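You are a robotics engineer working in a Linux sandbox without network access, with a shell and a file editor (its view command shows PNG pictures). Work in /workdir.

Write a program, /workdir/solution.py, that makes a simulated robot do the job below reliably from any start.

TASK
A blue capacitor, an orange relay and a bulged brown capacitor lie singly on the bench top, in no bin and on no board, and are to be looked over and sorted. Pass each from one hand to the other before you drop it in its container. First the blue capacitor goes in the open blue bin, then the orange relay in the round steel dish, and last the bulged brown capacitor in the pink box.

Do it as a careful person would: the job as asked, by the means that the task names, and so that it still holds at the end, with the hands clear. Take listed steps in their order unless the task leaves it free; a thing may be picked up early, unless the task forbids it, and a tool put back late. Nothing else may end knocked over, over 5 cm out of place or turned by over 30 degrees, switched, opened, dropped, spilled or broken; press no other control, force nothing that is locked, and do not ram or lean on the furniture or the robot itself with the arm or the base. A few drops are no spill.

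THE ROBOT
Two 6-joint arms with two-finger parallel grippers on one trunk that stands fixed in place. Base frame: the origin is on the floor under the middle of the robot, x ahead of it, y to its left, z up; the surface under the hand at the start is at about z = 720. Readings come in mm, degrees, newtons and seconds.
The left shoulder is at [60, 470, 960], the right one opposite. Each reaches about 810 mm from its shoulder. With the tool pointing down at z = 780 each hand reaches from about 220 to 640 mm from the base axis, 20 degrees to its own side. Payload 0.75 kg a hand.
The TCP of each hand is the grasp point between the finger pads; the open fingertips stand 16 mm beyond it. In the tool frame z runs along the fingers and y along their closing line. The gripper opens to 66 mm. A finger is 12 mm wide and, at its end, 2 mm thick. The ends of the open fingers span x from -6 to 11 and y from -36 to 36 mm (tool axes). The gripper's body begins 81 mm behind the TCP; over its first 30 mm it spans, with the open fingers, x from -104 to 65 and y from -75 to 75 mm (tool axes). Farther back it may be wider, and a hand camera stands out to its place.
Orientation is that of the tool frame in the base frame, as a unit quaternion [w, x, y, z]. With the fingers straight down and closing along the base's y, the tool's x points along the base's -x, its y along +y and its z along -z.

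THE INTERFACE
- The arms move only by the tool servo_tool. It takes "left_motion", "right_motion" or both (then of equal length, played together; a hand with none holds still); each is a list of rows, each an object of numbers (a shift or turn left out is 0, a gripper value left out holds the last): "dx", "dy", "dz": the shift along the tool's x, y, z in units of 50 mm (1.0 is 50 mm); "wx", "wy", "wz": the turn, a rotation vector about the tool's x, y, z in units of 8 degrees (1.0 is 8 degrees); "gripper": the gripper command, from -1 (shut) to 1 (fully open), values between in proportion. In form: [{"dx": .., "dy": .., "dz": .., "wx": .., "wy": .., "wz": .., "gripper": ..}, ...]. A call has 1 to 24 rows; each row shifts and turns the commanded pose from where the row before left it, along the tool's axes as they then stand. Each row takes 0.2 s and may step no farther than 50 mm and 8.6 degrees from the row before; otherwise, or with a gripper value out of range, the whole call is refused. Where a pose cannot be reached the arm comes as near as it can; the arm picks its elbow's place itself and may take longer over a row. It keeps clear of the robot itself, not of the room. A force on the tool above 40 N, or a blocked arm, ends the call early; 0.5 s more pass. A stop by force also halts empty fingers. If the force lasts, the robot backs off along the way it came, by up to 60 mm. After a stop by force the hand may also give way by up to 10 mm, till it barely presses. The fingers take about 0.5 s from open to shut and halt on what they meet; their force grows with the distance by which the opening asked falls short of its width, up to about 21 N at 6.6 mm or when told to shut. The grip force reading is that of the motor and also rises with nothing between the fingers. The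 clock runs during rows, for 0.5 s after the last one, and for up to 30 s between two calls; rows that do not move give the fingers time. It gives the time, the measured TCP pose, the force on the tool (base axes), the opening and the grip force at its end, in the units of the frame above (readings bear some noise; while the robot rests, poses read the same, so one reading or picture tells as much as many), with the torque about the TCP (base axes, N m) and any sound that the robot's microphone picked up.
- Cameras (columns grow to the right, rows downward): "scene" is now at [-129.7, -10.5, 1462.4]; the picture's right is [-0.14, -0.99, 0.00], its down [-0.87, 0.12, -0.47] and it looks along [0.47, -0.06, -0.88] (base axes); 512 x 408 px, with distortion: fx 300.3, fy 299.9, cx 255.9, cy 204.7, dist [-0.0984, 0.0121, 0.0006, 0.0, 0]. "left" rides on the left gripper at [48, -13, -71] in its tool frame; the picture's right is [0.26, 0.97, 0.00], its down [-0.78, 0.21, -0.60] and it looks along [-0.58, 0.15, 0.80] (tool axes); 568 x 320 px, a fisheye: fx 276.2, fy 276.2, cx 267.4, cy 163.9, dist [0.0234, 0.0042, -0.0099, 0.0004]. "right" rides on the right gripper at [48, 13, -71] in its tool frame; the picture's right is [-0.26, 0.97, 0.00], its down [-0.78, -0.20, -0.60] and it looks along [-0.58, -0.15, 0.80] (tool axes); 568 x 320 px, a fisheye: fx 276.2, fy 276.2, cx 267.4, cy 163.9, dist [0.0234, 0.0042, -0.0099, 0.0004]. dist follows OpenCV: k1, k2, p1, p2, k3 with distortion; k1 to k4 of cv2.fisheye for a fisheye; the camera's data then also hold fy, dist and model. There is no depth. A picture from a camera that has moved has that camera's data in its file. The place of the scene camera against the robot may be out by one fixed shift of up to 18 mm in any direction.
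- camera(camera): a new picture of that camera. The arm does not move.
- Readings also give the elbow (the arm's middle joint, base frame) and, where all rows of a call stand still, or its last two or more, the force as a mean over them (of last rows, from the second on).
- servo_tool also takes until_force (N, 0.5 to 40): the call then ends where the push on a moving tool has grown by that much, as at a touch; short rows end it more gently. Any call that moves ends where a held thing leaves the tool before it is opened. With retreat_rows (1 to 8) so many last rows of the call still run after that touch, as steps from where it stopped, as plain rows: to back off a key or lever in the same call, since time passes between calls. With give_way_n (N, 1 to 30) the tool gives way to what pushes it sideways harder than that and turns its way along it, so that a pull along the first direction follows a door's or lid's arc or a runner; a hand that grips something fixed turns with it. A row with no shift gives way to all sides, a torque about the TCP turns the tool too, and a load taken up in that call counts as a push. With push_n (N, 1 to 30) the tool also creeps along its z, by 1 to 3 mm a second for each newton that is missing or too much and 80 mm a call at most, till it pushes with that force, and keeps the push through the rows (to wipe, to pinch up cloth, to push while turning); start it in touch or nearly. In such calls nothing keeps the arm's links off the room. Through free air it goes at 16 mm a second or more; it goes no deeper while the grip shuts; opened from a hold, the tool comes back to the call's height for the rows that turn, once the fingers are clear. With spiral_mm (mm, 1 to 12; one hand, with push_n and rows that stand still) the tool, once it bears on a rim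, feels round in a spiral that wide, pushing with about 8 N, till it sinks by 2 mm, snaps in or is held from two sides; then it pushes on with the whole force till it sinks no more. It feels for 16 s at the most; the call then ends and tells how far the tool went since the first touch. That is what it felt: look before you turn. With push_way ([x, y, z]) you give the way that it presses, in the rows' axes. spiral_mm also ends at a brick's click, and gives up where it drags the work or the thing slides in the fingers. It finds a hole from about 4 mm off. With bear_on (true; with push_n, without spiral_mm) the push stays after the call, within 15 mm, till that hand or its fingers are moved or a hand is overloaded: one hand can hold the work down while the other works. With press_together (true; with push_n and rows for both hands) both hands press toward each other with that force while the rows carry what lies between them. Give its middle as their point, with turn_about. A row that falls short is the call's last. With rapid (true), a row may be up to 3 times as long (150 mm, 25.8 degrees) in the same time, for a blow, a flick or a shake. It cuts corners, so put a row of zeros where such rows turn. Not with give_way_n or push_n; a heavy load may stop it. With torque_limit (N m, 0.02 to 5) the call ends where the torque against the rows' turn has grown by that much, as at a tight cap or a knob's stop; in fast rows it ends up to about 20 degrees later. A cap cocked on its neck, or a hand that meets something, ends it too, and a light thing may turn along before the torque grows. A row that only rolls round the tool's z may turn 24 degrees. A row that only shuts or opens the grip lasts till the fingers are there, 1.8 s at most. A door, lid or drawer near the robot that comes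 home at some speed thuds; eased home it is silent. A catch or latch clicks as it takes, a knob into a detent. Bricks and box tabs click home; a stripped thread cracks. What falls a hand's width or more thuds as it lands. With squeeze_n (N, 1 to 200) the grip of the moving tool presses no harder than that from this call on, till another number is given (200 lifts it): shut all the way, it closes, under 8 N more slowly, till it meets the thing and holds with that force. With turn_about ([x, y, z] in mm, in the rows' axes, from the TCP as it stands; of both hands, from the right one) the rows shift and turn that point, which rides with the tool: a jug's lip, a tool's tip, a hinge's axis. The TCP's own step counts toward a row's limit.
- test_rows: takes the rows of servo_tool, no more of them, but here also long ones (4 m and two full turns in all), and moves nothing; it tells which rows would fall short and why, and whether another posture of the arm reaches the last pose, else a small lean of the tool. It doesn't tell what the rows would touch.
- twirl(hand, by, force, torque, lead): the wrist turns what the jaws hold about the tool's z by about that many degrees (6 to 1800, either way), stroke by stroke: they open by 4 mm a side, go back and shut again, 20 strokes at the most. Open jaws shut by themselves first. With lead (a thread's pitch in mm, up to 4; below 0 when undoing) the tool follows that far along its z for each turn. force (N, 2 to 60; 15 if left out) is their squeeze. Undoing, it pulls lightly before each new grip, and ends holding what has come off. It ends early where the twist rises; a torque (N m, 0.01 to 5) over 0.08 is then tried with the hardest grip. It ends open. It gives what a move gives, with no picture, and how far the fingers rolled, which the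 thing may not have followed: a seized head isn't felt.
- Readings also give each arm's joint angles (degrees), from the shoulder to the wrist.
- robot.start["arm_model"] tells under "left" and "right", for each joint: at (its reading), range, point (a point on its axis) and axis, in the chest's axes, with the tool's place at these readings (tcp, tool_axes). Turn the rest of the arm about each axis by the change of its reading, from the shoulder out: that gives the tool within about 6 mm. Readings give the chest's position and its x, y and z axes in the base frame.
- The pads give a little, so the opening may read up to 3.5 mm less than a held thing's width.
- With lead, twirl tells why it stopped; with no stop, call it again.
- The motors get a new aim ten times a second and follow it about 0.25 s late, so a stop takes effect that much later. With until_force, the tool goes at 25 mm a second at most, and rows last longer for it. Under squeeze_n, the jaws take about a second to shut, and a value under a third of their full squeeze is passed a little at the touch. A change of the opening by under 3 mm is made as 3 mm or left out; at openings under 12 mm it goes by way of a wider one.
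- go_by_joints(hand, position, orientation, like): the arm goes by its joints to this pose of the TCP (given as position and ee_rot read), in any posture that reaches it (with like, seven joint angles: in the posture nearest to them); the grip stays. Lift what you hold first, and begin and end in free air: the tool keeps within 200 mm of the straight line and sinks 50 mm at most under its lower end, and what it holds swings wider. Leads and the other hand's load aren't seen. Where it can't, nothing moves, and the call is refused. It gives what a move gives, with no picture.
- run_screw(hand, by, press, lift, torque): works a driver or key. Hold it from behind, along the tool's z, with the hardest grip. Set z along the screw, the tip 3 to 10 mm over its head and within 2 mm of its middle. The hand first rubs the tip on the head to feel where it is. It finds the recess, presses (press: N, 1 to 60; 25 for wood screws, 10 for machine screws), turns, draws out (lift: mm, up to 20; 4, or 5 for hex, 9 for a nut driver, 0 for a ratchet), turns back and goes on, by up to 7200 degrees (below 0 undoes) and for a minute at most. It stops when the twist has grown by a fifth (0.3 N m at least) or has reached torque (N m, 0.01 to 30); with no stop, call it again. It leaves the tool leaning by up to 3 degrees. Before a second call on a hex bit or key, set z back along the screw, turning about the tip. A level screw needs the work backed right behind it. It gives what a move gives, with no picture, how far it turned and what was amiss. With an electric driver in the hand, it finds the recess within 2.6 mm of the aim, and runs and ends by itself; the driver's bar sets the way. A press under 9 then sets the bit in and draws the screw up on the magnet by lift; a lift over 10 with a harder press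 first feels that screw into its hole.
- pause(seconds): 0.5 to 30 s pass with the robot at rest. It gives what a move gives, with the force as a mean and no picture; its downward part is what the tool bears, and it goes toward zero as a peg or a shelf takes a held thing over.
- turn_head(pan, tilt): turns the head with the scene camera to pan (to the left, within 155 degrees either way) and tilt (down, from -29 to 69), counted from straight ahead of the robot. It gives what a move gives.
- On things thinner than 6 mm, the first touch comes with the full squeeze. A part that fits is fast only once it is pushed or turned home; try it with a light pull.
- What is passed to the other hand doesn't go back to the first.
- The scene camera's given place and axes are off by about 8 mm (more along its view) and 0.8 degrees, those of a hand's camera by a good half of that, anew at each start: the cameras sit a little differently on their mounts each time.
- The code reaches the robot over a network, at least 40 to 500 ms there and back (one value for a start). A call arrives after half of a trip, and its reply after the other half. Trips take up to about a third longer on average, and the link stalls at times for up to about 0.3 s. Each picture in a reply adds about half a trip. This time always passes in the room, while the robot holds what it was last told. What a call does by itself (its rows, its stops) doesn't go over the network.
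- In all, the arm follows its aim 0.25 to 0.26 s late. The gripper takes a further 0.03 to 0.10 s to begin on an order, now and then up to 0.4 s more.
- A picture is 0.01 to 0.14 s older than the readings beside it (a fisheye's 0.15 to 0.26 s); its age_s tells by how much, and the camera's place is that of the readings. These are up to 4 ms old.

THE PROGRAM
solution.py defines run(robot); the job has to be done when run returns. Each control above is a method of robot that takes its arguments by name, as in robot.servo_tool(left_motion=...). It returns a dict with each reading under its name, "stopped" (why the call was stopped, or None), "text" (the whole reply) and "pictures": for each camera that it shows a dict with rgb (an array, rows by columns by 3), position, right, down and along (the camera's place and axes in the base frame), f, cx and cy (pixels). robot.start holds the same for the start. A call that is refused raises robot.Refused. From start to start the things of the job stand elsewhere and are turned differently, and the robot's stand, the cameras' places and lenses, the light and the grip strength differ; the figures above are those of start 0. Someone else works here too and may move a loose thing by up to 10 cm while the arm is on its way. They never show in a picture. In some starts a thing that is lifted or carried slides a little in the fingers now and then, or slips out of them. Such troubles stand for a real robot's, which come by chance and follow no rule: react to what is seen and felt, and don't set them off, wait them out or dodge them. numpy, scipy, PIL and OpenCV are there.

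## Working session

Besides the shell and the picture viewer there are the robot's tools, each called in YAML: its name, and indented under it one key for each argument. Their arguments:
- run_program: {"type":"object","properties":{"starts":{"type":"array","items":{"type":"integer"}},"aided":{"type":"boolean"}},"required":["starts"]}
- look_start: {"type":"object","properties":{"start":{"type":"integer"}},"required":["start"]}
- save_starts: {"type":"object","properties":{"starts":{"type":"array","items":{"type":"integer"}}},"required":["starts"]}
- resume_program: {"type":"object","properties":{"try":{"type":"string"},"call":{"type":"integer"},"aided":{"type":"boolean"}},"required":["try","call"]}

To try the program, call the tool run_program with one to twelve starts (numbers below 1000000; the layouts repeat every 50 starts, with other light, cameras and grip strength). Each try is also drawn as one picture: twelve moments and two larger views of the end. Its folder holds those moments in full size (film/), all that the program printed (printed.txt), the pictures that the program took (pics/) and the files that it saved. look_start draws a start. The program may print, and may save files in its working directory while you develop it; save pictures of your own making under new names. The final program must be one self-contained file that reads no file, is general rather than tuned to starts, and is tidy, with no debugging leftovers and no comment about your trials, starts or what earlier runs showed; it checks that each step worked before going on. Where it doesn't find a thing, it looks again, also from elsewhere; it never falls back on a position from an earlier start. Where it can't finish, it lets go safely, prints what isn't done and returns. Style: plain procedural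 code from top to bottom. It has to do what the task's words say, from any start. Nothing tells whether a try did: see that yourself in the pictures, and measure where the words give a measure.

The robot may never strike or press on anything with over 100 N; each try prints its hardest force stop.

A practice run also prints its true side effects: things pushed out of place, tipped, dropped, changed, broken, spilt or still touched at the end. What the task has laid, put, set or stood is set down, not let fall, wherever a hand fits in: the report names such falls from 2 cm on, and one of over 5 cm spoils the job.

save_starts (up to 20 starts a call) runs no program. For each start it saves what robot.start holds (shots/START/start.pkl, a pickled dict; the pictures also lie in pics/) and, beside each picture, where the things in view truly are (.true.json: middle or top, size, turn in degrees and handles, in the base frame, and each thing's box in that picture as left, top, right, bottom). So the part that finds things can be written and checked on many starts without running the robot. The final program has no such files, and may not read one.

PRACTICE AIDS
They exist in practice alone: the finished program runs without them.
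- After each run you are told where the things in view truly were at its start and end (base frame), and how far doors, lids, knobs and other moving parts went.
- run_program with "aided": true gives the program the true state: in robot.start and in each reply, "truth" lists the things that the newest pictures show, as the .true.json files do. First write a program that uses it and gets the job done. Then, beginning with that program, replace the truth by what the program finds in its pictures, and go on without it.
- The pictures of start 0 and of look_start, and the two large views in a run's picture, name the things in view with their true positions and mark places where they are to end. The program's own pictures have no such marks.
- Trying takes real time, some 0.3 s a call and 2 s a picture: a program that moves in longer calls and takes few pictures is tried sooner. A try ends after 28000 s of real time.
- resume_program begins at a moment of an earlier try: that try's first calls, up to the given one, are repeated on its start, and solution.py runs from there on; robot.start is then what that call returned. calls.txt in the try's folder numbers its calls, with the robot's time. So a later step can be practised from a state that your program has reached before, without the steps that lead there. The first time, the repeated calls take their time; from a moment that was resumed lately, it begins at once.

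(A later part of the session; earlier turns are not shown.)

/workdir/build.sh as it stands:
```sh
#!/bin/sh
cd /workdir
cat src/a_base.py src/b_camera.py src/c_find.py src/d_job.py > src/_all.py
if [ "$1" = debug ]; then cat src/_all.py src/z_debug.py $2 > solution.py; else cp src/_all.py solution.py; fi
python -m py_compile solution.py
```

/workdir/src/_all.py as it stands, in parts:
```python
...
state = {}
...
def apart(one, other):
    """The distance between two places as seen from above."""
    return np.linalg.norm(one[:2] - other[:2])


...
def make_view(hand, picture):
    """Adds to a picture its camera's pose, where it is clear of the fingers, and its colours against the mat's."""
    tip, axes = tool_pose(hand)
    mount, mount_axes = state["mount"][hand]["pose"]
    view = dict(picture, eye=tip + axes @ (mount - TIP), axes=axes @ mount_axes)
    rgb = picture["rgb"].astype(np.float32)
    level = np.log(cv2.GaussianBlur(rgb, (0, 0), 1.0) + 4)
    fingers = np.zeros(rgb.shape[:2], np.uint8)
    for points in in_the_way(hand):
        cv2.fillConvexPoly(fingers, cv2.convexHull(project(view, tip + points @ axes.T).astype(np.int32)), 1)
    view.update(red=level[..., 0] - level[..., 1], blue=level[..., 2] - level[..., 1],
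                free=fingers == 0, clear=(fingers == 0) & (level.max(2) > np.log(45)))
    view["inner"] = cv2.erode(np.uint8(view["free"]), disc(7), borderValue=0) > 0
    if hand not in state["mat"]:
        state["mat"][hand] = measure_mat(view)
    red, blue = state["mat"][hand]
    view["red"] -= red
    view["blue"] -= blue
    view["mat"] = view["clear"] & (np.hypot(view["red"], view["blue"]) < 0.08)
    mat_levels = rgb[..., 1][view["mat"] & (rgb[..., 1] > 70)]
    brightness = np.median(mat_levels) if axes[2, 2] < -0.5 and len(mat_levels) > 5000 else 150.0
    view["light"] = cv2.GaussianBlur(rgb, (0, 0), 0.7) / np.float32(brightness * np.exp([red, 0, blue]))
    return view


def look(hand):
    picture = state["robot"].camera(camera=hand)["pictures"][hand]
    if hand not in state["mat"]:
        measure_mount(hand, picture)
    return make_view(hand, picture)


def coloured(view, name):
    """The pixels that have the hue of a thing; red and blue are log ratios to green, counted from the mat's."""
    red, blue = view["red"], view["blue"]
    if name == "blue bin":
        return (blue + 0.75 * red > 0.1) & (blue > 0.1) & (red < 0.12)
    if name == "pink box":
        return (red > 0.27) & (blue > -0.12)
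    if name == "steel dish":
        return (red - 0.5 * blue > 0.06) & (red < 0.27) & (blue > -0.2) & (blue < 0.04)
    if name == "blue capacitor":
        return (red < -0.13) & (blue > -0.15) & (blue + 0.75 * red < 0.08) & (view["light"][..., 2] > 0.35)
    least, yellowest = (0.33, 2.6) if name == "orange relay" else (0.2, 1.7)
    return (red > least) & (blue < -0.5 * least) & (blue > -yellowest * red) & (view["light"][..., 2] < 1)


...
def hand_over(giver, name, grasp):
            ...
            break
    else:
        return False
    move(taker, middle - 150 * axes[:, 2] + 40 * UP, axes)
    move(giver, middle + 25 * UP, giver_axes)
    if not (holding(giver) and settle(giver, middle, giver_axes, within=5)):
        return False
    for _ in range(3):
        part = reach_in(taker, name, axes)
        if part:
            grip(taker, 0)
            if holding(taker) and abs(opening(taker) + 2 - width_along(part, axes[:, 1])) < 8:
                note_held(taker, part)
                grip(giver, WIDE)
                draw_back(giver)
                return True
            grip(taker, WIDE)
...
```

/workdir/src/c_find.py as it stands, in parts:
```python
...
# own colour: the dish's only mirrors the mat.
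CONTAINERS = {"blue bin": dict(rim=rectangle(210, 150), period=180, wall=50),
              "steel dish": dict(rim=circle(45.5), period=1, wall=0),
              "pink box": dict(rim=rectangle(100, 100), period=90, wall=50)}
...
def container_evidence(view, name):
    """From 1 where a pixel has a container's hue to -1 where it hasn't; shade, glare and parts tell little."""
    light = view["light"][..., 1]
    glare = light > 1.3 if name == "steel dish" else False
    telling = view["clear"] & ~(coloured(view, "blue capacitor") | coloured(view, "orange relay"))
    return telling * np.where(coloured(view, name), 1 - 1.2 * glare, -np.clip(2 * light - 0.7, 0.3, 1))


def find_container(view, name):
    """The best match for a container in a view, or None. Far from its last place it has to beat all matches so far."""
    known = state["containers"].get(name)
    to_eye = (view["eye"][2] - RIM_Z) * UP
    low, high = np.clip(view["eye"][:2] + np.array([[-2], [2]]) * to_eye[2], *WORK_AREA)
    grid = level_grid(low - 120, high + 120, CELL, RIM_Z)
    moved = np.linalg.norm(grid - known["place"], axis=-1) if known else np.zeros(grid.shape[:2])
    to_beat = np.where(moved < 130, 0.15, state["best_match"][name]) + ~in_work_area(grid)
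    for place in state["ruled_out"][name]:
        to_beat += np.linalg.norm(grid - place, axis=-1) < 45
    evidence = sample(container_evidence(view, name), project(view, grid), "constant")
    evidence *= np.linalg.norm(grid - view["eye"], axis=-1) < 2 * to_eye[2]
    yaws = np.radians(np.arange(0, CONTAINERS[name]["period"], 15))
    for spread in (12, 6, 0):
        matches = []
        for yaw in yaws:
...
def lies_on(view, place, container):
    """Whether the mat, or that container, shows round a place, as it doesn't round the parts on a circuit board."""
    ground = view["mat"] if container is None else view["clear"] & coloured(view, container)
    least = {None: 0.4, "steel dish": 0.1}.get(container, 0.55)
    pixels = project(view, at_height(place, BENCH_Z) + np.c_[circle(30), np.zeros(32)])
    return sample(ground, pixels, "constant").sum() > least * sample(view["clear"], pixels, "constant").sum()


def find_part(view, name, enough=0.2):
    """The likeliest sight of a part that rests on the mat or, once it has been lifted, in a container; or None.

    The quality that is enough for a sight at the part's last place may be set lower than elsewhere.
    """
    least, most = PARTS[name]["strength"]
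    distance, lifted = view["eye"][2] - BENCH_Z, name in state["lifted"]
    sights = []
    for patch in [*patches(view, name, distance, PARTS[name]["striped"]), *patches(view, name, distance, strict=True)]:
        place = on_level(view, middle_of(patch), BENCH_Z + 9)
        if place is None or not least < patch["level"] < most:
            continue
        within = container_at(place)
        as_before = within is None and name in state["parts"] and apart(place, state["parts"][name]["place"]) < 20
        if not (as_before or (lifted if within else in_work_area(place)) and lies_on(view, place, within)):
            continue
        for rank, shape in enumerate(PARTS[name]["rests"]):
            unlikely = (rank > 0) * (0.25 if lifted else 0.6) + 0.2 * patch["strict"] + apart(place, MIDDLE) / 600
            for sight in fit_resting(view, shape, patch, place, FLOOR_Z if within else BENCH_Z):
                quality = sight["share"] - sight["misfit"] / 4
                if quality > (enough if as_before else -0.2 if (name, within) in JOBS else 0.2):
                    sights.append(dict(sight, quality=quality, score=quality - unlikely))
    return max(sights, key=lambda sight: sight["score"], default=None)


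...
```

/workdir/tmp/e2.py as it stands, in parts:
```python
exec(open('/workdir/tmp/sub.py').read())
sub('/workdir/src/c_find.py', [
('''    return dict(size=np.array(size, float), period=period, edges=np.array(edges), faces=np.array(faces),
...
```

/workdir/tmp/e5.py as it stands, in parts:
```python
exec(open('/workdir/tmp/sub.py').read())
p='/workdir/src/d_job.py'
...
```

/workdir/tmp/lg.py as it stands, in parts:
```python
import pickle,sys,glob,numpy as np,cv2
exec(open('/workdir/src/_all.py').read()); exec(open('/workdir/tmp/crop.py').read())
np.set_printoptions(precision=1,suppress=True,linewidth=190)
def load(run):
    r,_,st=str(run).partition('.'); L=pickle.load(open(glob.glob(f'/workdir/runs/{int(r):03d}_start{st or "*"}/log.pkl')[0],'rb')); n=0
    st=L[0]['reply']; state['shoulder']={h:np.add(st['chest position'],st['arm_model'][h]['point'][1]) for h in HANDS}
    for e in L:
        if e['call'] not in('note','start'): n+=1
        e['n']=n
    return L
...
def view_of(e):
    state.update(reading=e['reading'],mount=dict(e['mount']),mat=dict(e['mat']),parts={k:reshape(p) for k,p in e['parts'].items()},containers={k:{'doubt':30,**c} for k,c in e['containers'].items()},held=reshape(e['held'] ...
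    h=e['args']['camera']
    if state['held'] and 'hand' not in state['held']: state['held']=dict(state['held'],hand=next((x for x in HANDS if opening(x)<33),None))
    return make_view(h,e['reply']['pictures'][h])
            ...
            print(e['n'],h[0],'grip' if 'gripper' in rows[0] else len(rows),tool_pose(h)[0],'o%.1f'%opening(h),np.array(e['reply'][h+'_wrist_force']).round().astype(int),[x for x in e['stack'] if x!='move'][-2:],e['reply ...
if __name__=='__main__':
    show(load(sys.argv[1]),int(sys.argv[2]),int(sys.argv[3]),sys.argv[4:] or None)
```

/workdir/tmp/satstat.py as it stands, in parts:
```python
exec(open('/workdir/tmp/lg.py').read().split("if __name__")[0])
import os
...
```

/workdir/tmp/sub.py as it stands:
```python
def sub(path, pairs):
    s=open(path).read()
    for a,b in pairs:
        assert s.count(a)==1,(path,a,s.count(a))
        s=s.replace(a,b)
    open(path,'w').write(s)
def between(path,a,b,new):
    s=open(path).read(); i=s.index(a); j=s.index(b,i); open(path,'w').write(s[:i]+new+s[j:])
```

```bash
cd /workdir && cp src/_all.py tmp/all_before_burnt.py && python - <<'E'
exec(open('/workdir/tmp/sub.py').read())
sub('/workdir/src/b_camera.py',[
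('''    view["blue"] -= blue
''','''    view["blue"] -= blue
    # Where a bright picture cuts blue off, the hue is bluer than it reads: the mat and the bin may then look alike.
    cut_off = (level[..., 2] > np.log(255)) & (view["red"] > -0.13) & (view["red"] < 0.06)
    view["washed_out"] = cut_off & (view["blue"] < 0.025)
    view["blue"] = np.where(view["washed_out"], 0, view["blue"] + 0.1 * cut_off)
''')])
sub('/workdir/src/c_find.py',[
('''    return telling * np.where(''','''    if name == "blue bin":
        telling &= ~view["washed_out"]
    return telling * np.where('''),
('''    ground = view["mat"] if container is None else view["clear"] & coloured(view, container)
''','''    ground = view["mat"] if container is None else view["clear"] & (coloured(view, container) | view["washed_out"])
'''),
])
E
./build.sh debug; cat > tmp/gain.py <<'E'
# usage: gain.py file part(0/1) green  -> finds things in pictures brightened till the mat's green is at that level
import sys
src=open('/workdir/tmp/lg.py').read().split("if __name__")[0].replace('/workdir/src/_all.py',sys.argv[1]); exec(src)
import os,collections
runs=['28.117','22.57','25.72','27.103','19.28','28.113','28.119','22.50','28.111','28.112','28.114','28.115','28.116','28.118','28.120','28.121']
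G=float(sys.argv[2]); T=collections.Counter(); bad=[]
for run in runs:
    L=load(run); cams=[(i,e) for i,e in enumerate(L) if e['call']=='camera' and e['args']['camera']=='left' and e['mat'].get('left') is not None and e['stack'][-1:]!=['reach_in']]
    e=cams[1][1]; v=view_of(e); b=np.exp(e['mat']['left'][1])
    near=[np.median(view_of(c)['rgb'][...,1][view_of(c)['mat']]) for _,c in cams if c['stack'][-1:]==['locate']][:1]
    gain=G/(near[0]*b)
    for i,e in cams:
        notes=[]
        for x in L[i+1:]:
            if x['call']!='note': break
            if x['name'] in('find_part','find_container') and x['result']: notes.append(x)
        if run=='28.117': notes=[dict(name='find_container',args=['blue bin'],result=dict(place=np.array([298,132,770.])))] if e['n'] in(18,20,22,24) else notes
        if not notes: continue
        p=e['reply']['pictures']['left']; e2=dict(e,reply=dict(e['reply'],pictures={'left':dict(p,rgb=np.clip(p['rgb']*max(gain,1),0,255).astype(np.uint8))}))
        v=view_of(e2); state['best_match']=dict.fromkeys(CONTAINERS,0.2)
        for x in notes:
            name=x['args'][0]; s=globals()[x['name']](v,name); key=(name,(e['stack'][-1:] or ['begin'])[0] if name in CONTAINERS else '')
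            if name in CONTAINERS and key[1] not in('locate','put_in'): continue
            d=apart(s['place'],x['result']['place']) if s else None
            r='miss' if s is None else 'ok' if d<(12 if name in CONTAINERS else 5) else 'off'
            T[key+(r,)]+=1
            if r=='off': bad.append((run,e['n'],name,round(float(d))))
for k in sorted({k[:2] for k in T}): print(k,{r:T[k+(r,)] for r in('ok','off','miss')})
print(bad)
E
(python tmp/gain.py /workdir/tmp/all_before_burnt.py 265 > tmp/o1.txt & python tmp/gain.py /workdir/src/_all.py 265 > tmp/o2.txt; wait); cat tmp/o1.txt tmp/o2.txt
```

```text
('blue bin', 'locate') {'ok': 1, 'off': 0, 'miss': 34}
('blue bin', 'put_in') {'ok': 0, 'off': 0, 'miss': 18}
('blue capacitor', '') {'ok': 16, 'off': 0, 'miss': 18}
('brown capacitor', '') {'ok': 81, 'off': 0, 'miss': 2}
('orange relay', '') {'ok': 64, 'off': 0, 'miss': 8}
('pink box', 'locate') {'ok': 2, 'off': 0, 'miss': 1}
('steel dish', 'locate') {'ok': 7, 'off': 2, 'miss': 10}
('steel dish', 'put_in') {'ok': 2, 'off': 0, 'miss': 0}
[('28.117', 56, 'steel dish', 479), ('28.119', 18, 'steel dish', 260)]
('blue bin', 'locate') {'ok': 11, 'off': 0, 'miss': 24}
('blue bin', 'put_in') {'ok': 4, 'off': 0, 'miss': 14}
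('blue capacitor', '') {'ok': 29, 'off': 0, 'miss': 5}
('brown capacitor', '') {'ok': 81, 'off': 0, 'miss': 2}
('orange relay', '') {'ok': 64, 'off': 0, 'miss': 8}
('pink box', 'locate') {'ok': 2, 'off': 0, 'miss': 1}
('steel dish', 'locate') {'ok': 12, 'off': 2, 'miss': 5}
('steel dish', 'put_in') {'ok': 2, 'off': 0, 'miss': 0}
[('19.28', 53, 'steel dish', 66), ('28.118', 18, 'steel dish', 313)]
```

```bash
cd /workdir && ls && ls src tmp && cat build.sh && wc -l src/*.py
```

```text
__pycache__
build.sh
old
pics
runs
shots
solution.py
src
start0
tmp
src:
_all.py
a_base.py
b_camera.py
c_find.py
d_job.py
dbg.py
y_drop.py
y_nudge.py
z_debug.py

tmp:
a.png
a1.png
a2.png
a3.png
all.py
all2.py
all_before_burnt.py
all_before_gap.py
all_before_skew.py
all_gap.py
at.py
b.png
b1.png
c.png
cases.pkl
ce.pkl
ce.py
cm.py
col.py
cover.py
cover_wall.py
cr.py
cr2.py
crop.py
cs.py
cv.py
cv2_.py
d.png
d1.py
e.py
e1.py
e2.py
e3.py
e4.py
e5.py
f1.py
f2.py
f3.py
falses.py
fing.py
fing2.py
fm.py
g1.py
gain.py
geo.py
head.py
hv.py
k1.py
lay.py
lg.py
lv.py
m0.png
m12.png
m18.png
m6.png
mont.py
newfinds.py
nf0.pkl
nf1.pkl
o1.txt
o2.txt
old_all.py
own.py
own2.py
own3.py
own4.py
pv.py
rel.py
rep.py
rep2.py
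res.pkl
resc.pkl
satstat.py
seg.pkl
sets.pkl
slips.py
sp.py
st.py
sub.py
summ.py
sz.py
t1.py
t10.py
t2.py
t3.py
t4.py
t5.py
t6.py
t7.py
t8.py
t9.py
touch.py
ver.py
ver2.py
ver3.py
why.py
why2.py
#!/bin/sh
cd /workdir
cat src/a_base.py src/b_camera.py src/c_find.py src/d_job.py > src/_all.py
if [ "$1" = debug ]; then cat src/_all.py src/z_debug.py $2 > solution.py; else cp src/_all.py solution.py; fi
python -m py_compile solution.py
  1245 src/_all.py
   270 src/a_base.py
   162 src/b_camera.py
   325 src/c_find.py
   488 src/d_job.py
    23 src/dbg.py
    25 src/y_drop.py
    18 src/y_nudge.py
    58 src/z_debug.py
  2614 total
```

```bash
cd /workdir && cat src/a_base.py src/b_camera.py
```

```text
"""Sorts three parts into their containers, passing each from one hand to the other on the way.

Lengths are in mm and places in the base frame unless a comment says otherwise.
A pose is a place and a matrix whose columns are the axes.
"""
from functools import partial
from itertools import product

import cv2
import numpy as np
from scipy.ndimage import map_coordinates
from scipy.optimize import least_squares
from scipy.spatial.transform import Rotation

JOBS = (("blue capacitor", "blue bin"), ("orange relay", "steel dish"), ("brown capacitor", "pink box"))

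UP = np.array([0.0, 0.0, 1.0])
BENCH_Z, FLOOR_Z, RIM_Z = 720.0, 724.0, 770.0
TRAVEL_Z, PASSING_Z, SURVEY_Z = 825.0, 870.0, 935.0
HOVER = 75.0                                     # the height over a part at which the hand lines up
MIDDLE = np.array([335.0, 0.0, BENCH_Z + 10])    # where both hands reach well
PLATFORM = (180.0, 833.0)                        # the front and the top of the robot's own base
WORK_AREA = np.array([[150.0, -480.0], [640.0, 480.0]])

HANDS = ("left", "right")
OTHER = {"left": "right", "right": "left"}
SIDE = {"left": 1.0, "right": -1.0}
UPPER_ARM, FOREARM, TOOL_LENGTH = 305.9, 300.0, 199.7
WIDE = 66.0
TIP = np.array([2.5, 0.0, 15.5])    # midway between the fingertips, in the tool frame

# For waist, lean, elbow bend, forearm roll, wrist pitch and tool roll: the range that is used,
# half the dead band that friction gives the joint, and how far it sags.
JOINT_RANGE = np.radians([[-130, 130], [-60, 79.5], [28, 150], [-165, 165], [12, 120], [-165, 165]])
JOINT_PLAY = np.radians([0.12, 0.95, 0.45, 0.10, 0.25, 0.15])
JOINT_SAG = np.radians([0.0, 1.3, 0.4, 0.0, 0.0, 0.0])

# A finger in the tool frame, y counted from its pad: the edges that its camera sees against
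# the room, and its cross sections as z, least x, greatest x and thickness.
FINGER_EDGES = np.array([[[13.35, 10.96, -6.22], [8.81, 2.02, 15.56]],
                         [[6.03, -0.07, 15.33], [1.55, -0.15, 15.16]],
                         [[-1.72, 0.11, 12.44], [-14.93, 3.75, -24.22]]])
FINGER_SECTIONS = np.array([[15.5, -1, 9, 2], [-6, -8.5, 13.5, 11], [-28, -17, 19, 21],
                            [-40, -20, 27, 28], [-55, -20, 32, 30], [-80, -22, 24, 32]])

state = {}


# ---------------------------------------------------------------- geometry

def unit(vector):
    vector = np.asarray(vector, float)
    return vector / np.linalg.norm(vector, axis=-1, keepdims=True)


def turn(rotvec):
    return Rotation.from_rotvec(rotvec).as_matrix()


def turn_between(start, end):
    """The rotation vector from one frame to another, in the first one's axes."""
    return Rotation.from_matrix(start.T @ end).as_rotvec()


def heading(angle):
    return np.array([np.cos(angle), np.sin(angle), 0.0])


def at_height(place, z):
    return np.array([place[0], place[1], z])


def apart(one, other):
    """The distance between two places as seen from above."""
    return np.linalg.norm(one[:2] - other[:2])


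def in_work_area(places):
    return ((places[..., :2] > WORK_AREA[0]) & (places[..., :2] < WORK_AREA[1])).all(-1)


def circle(radius, count=32):
    angles = np.arange(count) * 2 * np.pi / count
    return radius * np.c_[np.cos(angles), np.sin(angles)]


def rectangle(length, width):
    return np.array([[-1, -1], [1, -1], [1, 1], [-1, 1]]) * [length / 2, width / 2]


def tool_axes(along, closing):
    """The tool frame with its fingers along one direction, closing as near as can be along the other."""
    z = unit(along)
    y = unit(closing - z * (z @ closing))
    return np.column_stack([np.cross(y, z), y, z])


def facing(angle):
    """The tool frame that points down, with its camera looking toward this heading."""
    return tool_axes(-UP, heading(angle + np.pi / 2))


def finger_points(width, spacing=4.0):
    """Points on the corners and backs of each of the two fingers, in the tool frame."""
    z = np.arange(FINGER_SECTIONS[-1, 0], TIP[2] + spacing, spacing).clip(max=TIP[2])
    low, high, thick = (np.interp(z, FINGER_SECTIONS[::-1, 0], FINGER_SECTIONS[::-1, k]) for k in (1, 2, 3))
    corners = (low, 0 * z), (high, 0 * z), (low, thick), (high, thick), ((low + high) / 2, thick)
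    finger = np.vstack([np.c_[x, y + width / 2, z] for x, y in corners])
    return np.array([finger, finger * [1, -1, 1]])


# ---------------------------------------------------------------- the arms

def tool_pose(hand):
    """Where the readings put the middle of the fingertips, and the tool's axes."""
    reading = state["reading"]
    w, x, y, z = reading[hand + "_ee_rot"]
    axes = Rotation.from_quat([x, y, z, w]).as_matrix()
    return reading[hand + "_position"] + axes @ TIP, axes


def opening(hand):
    return state["reading"][hand + "_opening"]


def forward(hand, angles):
    upper = turn(angles[0] * UP) @ turn([0, angles[1], 0])
    fore = upper @ turn([0, angles[2], 0])
    axes = fore @ Rotation.from_euler("ZYZ", angles[3:]).as_matrix()
    wrist = state["shoulder"][hand] + UPPER_ARM * upper[:, 2] + FOREARM * fore[:, 2]
    return wrist + axes @ (TIP + TOOL_LENGTH * UP), axes


def posture(hand, tip, axes):
    """The joint angles, elbow up, that put the fingertips at this pose."""
    wrist = tip - axes @ (TIP + TOOL_LENGTH * UP) - state["shoulder"][hand]
    span = np.linalg.norm(wrist)
    bend = np.arccos(np.clip((span ** 2 - UPPER_ARM ** 2 - FOREARM ** 2) / (2 * UPPER_ARM * FOREARM), -1, 1))
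    lean = np.arccos(wrist[2] / span) - np.arctan2(FOREARM * np.sin(bend), UPPER_ARM + FOREARM * np.cos(bend))
    waist = np.arctan2(wrist[1], wrist[0])
    fore = turn(waist * UP) @ turn([0, lean + bend, 0])
    return np.r_[waist, lean, bend, Rotation.from_matrix(fore.T @ axes).as_euler("ZYZ")]


def reachable(hand, tip, axes, slack=0.0):
    angles = posture(hand, tip, axes)
    return bool(np.all((angles > JOINT_RANGE[:, 0] - slack) & (angles < JOINT_RANGE[:, 1] + slack)))


def leaning_outward(hand, place, swivel=0.0):
    """Tool frames over a place, with the camera on the shoulder's side: upright, then leaning ever farther out."""
    x, y, _ = place - state["shoulder"][hand]
    away = np.arctan2(y, x)
    return [turn(-lean * heading(away + np.pi / 2)) @ facing(away + swivel) for lean in np.radians(range(0, 43, 3))]


def route(hand, start, end, stride):
    """Poses along a straight line, turning the way the joints would, so that none runs into its stop."""
    first, last = posture(hand, *start), posture(hand, *end)
    count = int(max(1, np.ceil(np.linalg.norm(end[0] - start[0]) / stride)))
    while True:
        poses = [(start[0] + share * (end[0] - start[0]), forward(hand, first + share * (last - first))[1])
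                 for share in np.linspace(0, 1, count + 1)]
        if max(np.linalg.norm(turn_between(a[1], b[1])) for a, b in zip(poses, poses[1:])) < np.radians(8):
            return poses
        count += 1


def row_between(start, end):
    shift = start[1].T @ (end[0] - end[1] @ TIP - start[0]) + TIP
    values = np.r_[shift / 50, np.degrees(turn_between(start[1], end[1])) / 8]
    return dict(zip(("dx", "dy", "dz", "wx", "wy", "wz"), map(float, values)))


def servo(hand, rows):
    """Plays the rows; tells whether they ran to their end."""
    try:
        state["reading"] = state["robot"].servo_tool(**{hand + "_motion": rows})
    except state["robot"].Refused:
        return False
    stopped = state["reading"]["stopped"]
    for each in HANDS:
        if stopped and (each == hand or each + " hand" in stopped):
            state["aim"][each] = tool_pose(each)
    return not stopped


def joint_lag(hand):
    """How far each joint rests from its command."""
    lag = posture(hand, *tool_pose(hand)) - posture(hand, *state["aim"][hand])
    return np.clip(lag, JOINT_SAG - np.radians(3), JOINT_SAG + np.radians(3))


def move(hand, tip, axes, stride=35.0):
    """One straight move, aimed beyond the goal by what sag and friction will hold each joint back."""
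    if not reachable(hand, tip, axes, slack=np.radians(8)):
        return False
    before, goal = (posture(hand, *pose) for pose in route(hand, tool_pose(hand), (tip, axes), 40)[-2:])
    way = np.sign(goal - before) * (np.abs(goal - before) > np.radians(0.08))
    aim = forward(hand, goal - np.where(way != 0, state["sag"][hand] - way * JOINT_PLAY, joint_lag(hand)))
    poses = route(hand, state["aim"][hand], aim, stride) + [aim]
    for first in range(0, len(poses) - 1, 24):
        stretch = poses[first:first + 25]
        if not servo(hand, [row_between(start, end) for start, end in zip(stretch, stretch[1:])]):
            return False
        state["aim"][hand] = stretch[-1]
    sag = np.where(way != 0, joint_lag(hand) + way * JOINT_PLAY, state["sag"][hand])
    state["sag"][hand] = np.clip(sag, JOINT_SAG - np.radians(1.8), JOINT_SAG + np.radians(1.8))
    return True


def settle(hand, tip, axes, within=1.5, stride=35.0, tries=4):
    """Moves until the readings put the fingertips at the goal; fails if something holds them off it."""
    for _ in range(tries):
        if not move(hand, tip, axes, stride):
            return False
        if np.linalg.norm(tool_pose(hand)[0] - tip) < within:
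            break
    return np.linalg.norm(tool_pose(hand)[0] - tip) < within + 4


def rise(hand):
    """Draws the hand back along its fingers until they are well above the containers."""
    tip, axes = tool_pose(hand)
    if tip[2] > TRAVEL_Z - 15:
        return True
    clear = tip + axes[:, 2] * (TRAVEL_Z - tip[2]) / min(axes[2, 2], -0.7)
    return move(hand, clear, axes, stride=20.0)


def travel(hand, tip, axes):
    """Crosses over the containers to a pose above them."""
    if not rise(hand):
        return False
    if apart(tip, tool_pose(hand)[0]) > 40 and tip[2] < TRAVEL_Z - 15:
        above = tip + axes[:, 2] * (TRAVEL_Z - tip[2]) / axes[2, 2]
        return move(hand, above, axes) and move(hand, tip, axes)
    return move(hand, tip, axes)


def park_pose(hand):
    return np.array([300.0, 370 * SIDE[hand], SURVEY_Z]), facing(0)


def park(hand):
    """Takes the hand aside, the last of the way by its joints, which makes its command known exactly."""
    tip, axes = park_pose(hand)
    if np.linalg.norm(tool_pose(hand)[0] - tip) < 30:
        return
    travel(hand, tip, axes)
    aim = forward(hand, posture(hand, tip, axes) - JOINT_SAG)
    x, y, z, w = Rotation.from_matrix(aim[1]).as_quat().tolist()
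    try:
        state["reading"] = state["robot"].go_by_joints(
            hand=hand, position=(aim[0] - aim[1] @ TIP).tolist(), orientation=[w, x, y, z])
    except state["robot"].Refused:
        return
    state["aim"][hand] = tool_pose(hand) if state["reading"]["stopped"] else aim
    state["sag"][hand] = JOINT_SAG.copy()


def grip(hand, width):
    """Sets the fingers' opening, a second time if a stop halted them."""
    rows = [{"gripper": float(np.clip(2 * width / WIDE - 1, -1, 1))}]
    return servo(hand, rows) or servo(hand, rows)


def holding(hand):
    """Whether fingers that were told to shut are kept apart by a part."""
    return 9 < opening(hand) < 40


# ---------------------------------------------------------------- the hand cameras

def project(view, points):
    """The pixels at which a view shows these points."""
    x, y, z = np.moveaxis((points - view["eye"]) @ view["axes"], -1, 0)
    radius = np.hypot(x, y) + 1e-9
    angle = np.minimum(np.arctan2(radius, z), 1.4)
    scale = angle * np.polyval([*view["dist"][::-1], 1], angle ** 2) / radius
    return np.stack([view["cx"] + view["f"] * x * scale, view["cy"] + view["fy"] * y * scale], -1)


def on_level(view, pixel, z):
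    """The place at this height that a pixel shows, or None if it looks too far up for that."""
    matrix = np.array([[view["f"], 0, view["cx"]], [0, view["fy"], view["cy"]], [0, 0, 1.0]])
    flat = cv2.fisheye.undistortPoints(np.reshape(pixel, (1, 1, 2)), matrix, np.array(view["dist"], float))
    line = unit(view["axes"] @ np.r_[flat[0, 0], 1])
    return view["eye"] + line * (z - view["eye"][2]) / line[2] if line[2] < -0.55 else None


def sample(image, pixels, outside="nearest"):
    return map_coordinates(image.astype(np.float32, copy=False), [pixels[..., 1], pixels[..., 0]],
                           order=1, mode=outside)


def level_grid(low, high, cell, z):
    x, y = np.meshgrid(np.arange(low[0], high[0], cell), np.arange(low[1], high[1], cell))
    return np.stack([x, y, np.full_like(x, z)], -1)


def disc(diameter):
    size = int(diameter) // 2 * 2 + 1
    return cv2.getStructuringElement(cv2.MORPH_ELLIPSE, (size, size))


def camera_pose(picture):
    axes = np.column_stack([picture["right"], picture["down"], picture["along"]])
    return np.array(picture["position"], float), Rotation.from_matrix(axes).as_matrix()


def finger_outline(width, slide=0.0):
    """Points along the outline of both fingers in the tool frame, slid along it by a share of each edge."""
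    points = []
    for side in (-1, 1):
        for (start, end), count in zip(FINGER_EDGES, (14, 5, 14)):
            edge = np.linspace(start, end, count) - side * slide * (end - start)
            points.append((edge + [0, width / 2, 0]) * [1, side, 1])
    return np.vstack(points)


def measure_mount(hand, picture):
    """Finds where the camera truly sits on the hand, by fitting the outline of the dark fingers."""
    tip, axes = tool_pose(hand)
    eye, eye_axes = camera_pose(picture)
    given, given_axes = axes.T @ (eye - tip) + TIP, axes.T @ eye_axes
    points = finger_outline(opening(hand))

    def mount(change):
        return given + change[:3], turn(np.radians(change[3:])) @ given_axes

    def pixels(change, which=points):
        return project(dict(picture, eye=mount(change)[0], axes=mount(change)[1]), which)

    along = unit(pixels(np.zeros(6), finger_outline(opening(hand), 0.01)) - pixels(np.zeros(6)))
    outward = np.c_[along[:, 1], -along[:, 0]]
    light = cv2.GaussianBlur(picture["rgb"].max(2).astype(np.float32), (0, 0), 0.7)
    shifts = np.stack(np.meshgrid(*[np.arange(-16.0, 16.1)] * 3), -1).reshape(-1, 3)
    tried = pixels(np.zeros(6), points - shifts[:, None])
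    level = np.log(light + 25)
    contrast = np.clip(sample(level, tried + 3 * outward) - sample(level, tried - 3 * outward), -1, 0.8)
    change = np.r_[shifts[contrast.mean(1).argmax()], 0, 0, 0]
    for reach in (5, 3, 2):
        edge, found = nearest_edges(-light, pixels(change), outward, reach, 14)
        change = least_squares(
            lambda c: np.r_[((pixels(c) - edge) * outward).sum(1)[found], c * [0.05, 0.05, 0.05, 1, 1, 1]],
            change, loss="soft_l1", f_scale=0.5).x
    share = np.mean(found & (np.abs(((pixels(change) - edge) * outward).sum(1)) < 1))
    if share > state["mount"].get(hand, {"share": -1})["share"]:
        state["mount"][hand] = dict(share=share, pose=mount(change))


def nearest_edges(image, pixels, outward, reach, least):
    """Where the image falls off to its background on short lines through these pixels, and whether it does."""
    steps = np.arange(-reach, reach + 0.01, 0.25)
    way = outward[:, None]
    lines = pixels[:, None] + steps[:, None] * way
    fall = sample(image, lines - way) - sample(image, lines + way)
    best = (fall - 0.6 * np.maximum(sample(image, lines + 3 * way), 0)).argmax(1)
    each = np.arange(len(best))
    return lines[each, best], (fall[each, best] > least) & (best > 0) & (best < len(steps) - 1)


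def measure_mat(view):
    """The commonest hue on the bench in front of the robot, which is that of the mat."""
    pixels = project(view, level_grid((280.0, -250.0), (500.0, 300.0), 10, BENCH_Z))
    pixels = pixels[sample(view["clear"], pixels, "constant") > 0.99]
    hues = np.c_[sample(view["red"], pixels), sample(view["blue"], pixels)]
    alike = np.linalg.norm(hues[:, None] - hues, axis=-1) < 0.04
    return np.median(hues[alike[alike.sum(1).argmax()]], 0)


def in_the_way(hand):
    """Points round the stretches of the fingers and round the part that they hold, counted from the fingertips."""
    pieces = [finger[(finger[:, 2] > z - 26) & (finger[:, 2] < z + 4)] - TIP
              for finger in finger_points(opening(hand)) for z in (15, -8, -30, -55)]
    held = state["held"]
    if held and held["hand"] == hand:
        corners = np.array(list(product((-1, 1), repeat=3))) * (held["shape"]["size"] / 2 + 1.5)
        pieces.append(held["place"] + corners @ held["axes"].T)
    return pieces


def make_view(hand, picture):
    """Adds to a picture its camera's pose, where it is clear of the fingers, and its colours against the mat's."""
    tip, axes = tool_pose(hand)
    mount, mount_axes = state["mount"][hand]["pose"]
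    view = dict(picture, eye=tip + axes @ (mount - TIP), axes=axes @ mount_axes)
    rgb = picture["rgb"].astype(np.float32)
    level = np.log(cv2.GaussianBlur(rgb, (0, 0), 1.0) + 4)
    fingers = np.zeros(rgb.shape[:2], np.uint8)
    for points in in_the_way(hand):
        cv2.fillConvexPoly(fingers, cv2.convexHull(project(view, tip + points @ axes.T).astype(np.int32)), 1)
    view.update(red=level[..., 0] - level[..., 1], blue=level[..., 2] - level[..., 1],
                free=fingers == 0, clear=(fingers == 0) & (level.max(2) > np.log(45)))
    view["inner"] = cv2.erode(np.uint8(view["free"]), disc(7), borderValue=0) > 0
    if hand not in state["mat"]:
        state["mat"][hand] = measure_mat(view)
    red, blue = state["mat"][hand]
    view["red"] -= red
    view["blue"] -= blue
    # Where a bright picture cuts blue off, the hue is bluer than it reads: the mat and the bin may then look alike.
    cut_off = (level[..., 2] > np.log(255)) & (view["red"] > -0.13) & (view["red"] < 0.06)
    view["washed_out"] = cut_off & (view["blue"] < 0.025)
    view["blue"] = np.where(view["washed_out"], 0, view["blue"] + 0.1 * cut_off)
    view["mat"] = view["clear"] & (np.hypot(view["red"], view["blue"]) < 0.08)
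    mat_levels = rgb[..., 1][view["mat"] & (rgb[..., 1] > 70)]
    brightness = np.median(mat_levels) if axes[2, 2] < -0.5 and len(mat_levels) > 5000 else 150.0
    view["light"] = cv2.GaussianBlur(rgb, (0, 0), 0.7) / np.float32(brightness * np.exp([red, 0, blue]))
    return view


def look(hand):
    picture = state["robot"].camera(camera=hand)["pictures"][hand]
    if hand not in state["mat"]:
        measure_mount(hand, picture)
    return make_view(hand, picture)


def coloured(view, name):
    """The pixels that have the hue of a thing; red and blue are log ratios to green, counted from the mat's."""
    red, blue = view["red"], view["blue"]
    if name == "blue bin":
        return (blue + 0.75 * red > 0.1) & (blue > 0.1) & (red < 0.12)
    if name == "pink box":
        return (red > 0.27) & (blue > -0.12)
    if name == "steel dish":
        return (red - 0.5 * blue > 0.06) & (red < 0.27) & (blue > -0.2) & (blue < 0.04)
    if name == "blue capacitor":
        return (red < -0.13) & (blue > -0.15) & (blue + 0.75 * red < 0.08) & (view["light"][..., 2] > 0.35)
    least, yellowest = (0.33, 2.6) if name == "orange relay" else (0.2, 1.7)
    return (red > least) & (blue < -0.5 * least) & (blue > -yellowest * red) & (view["light"][..., 2] < 1)
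```

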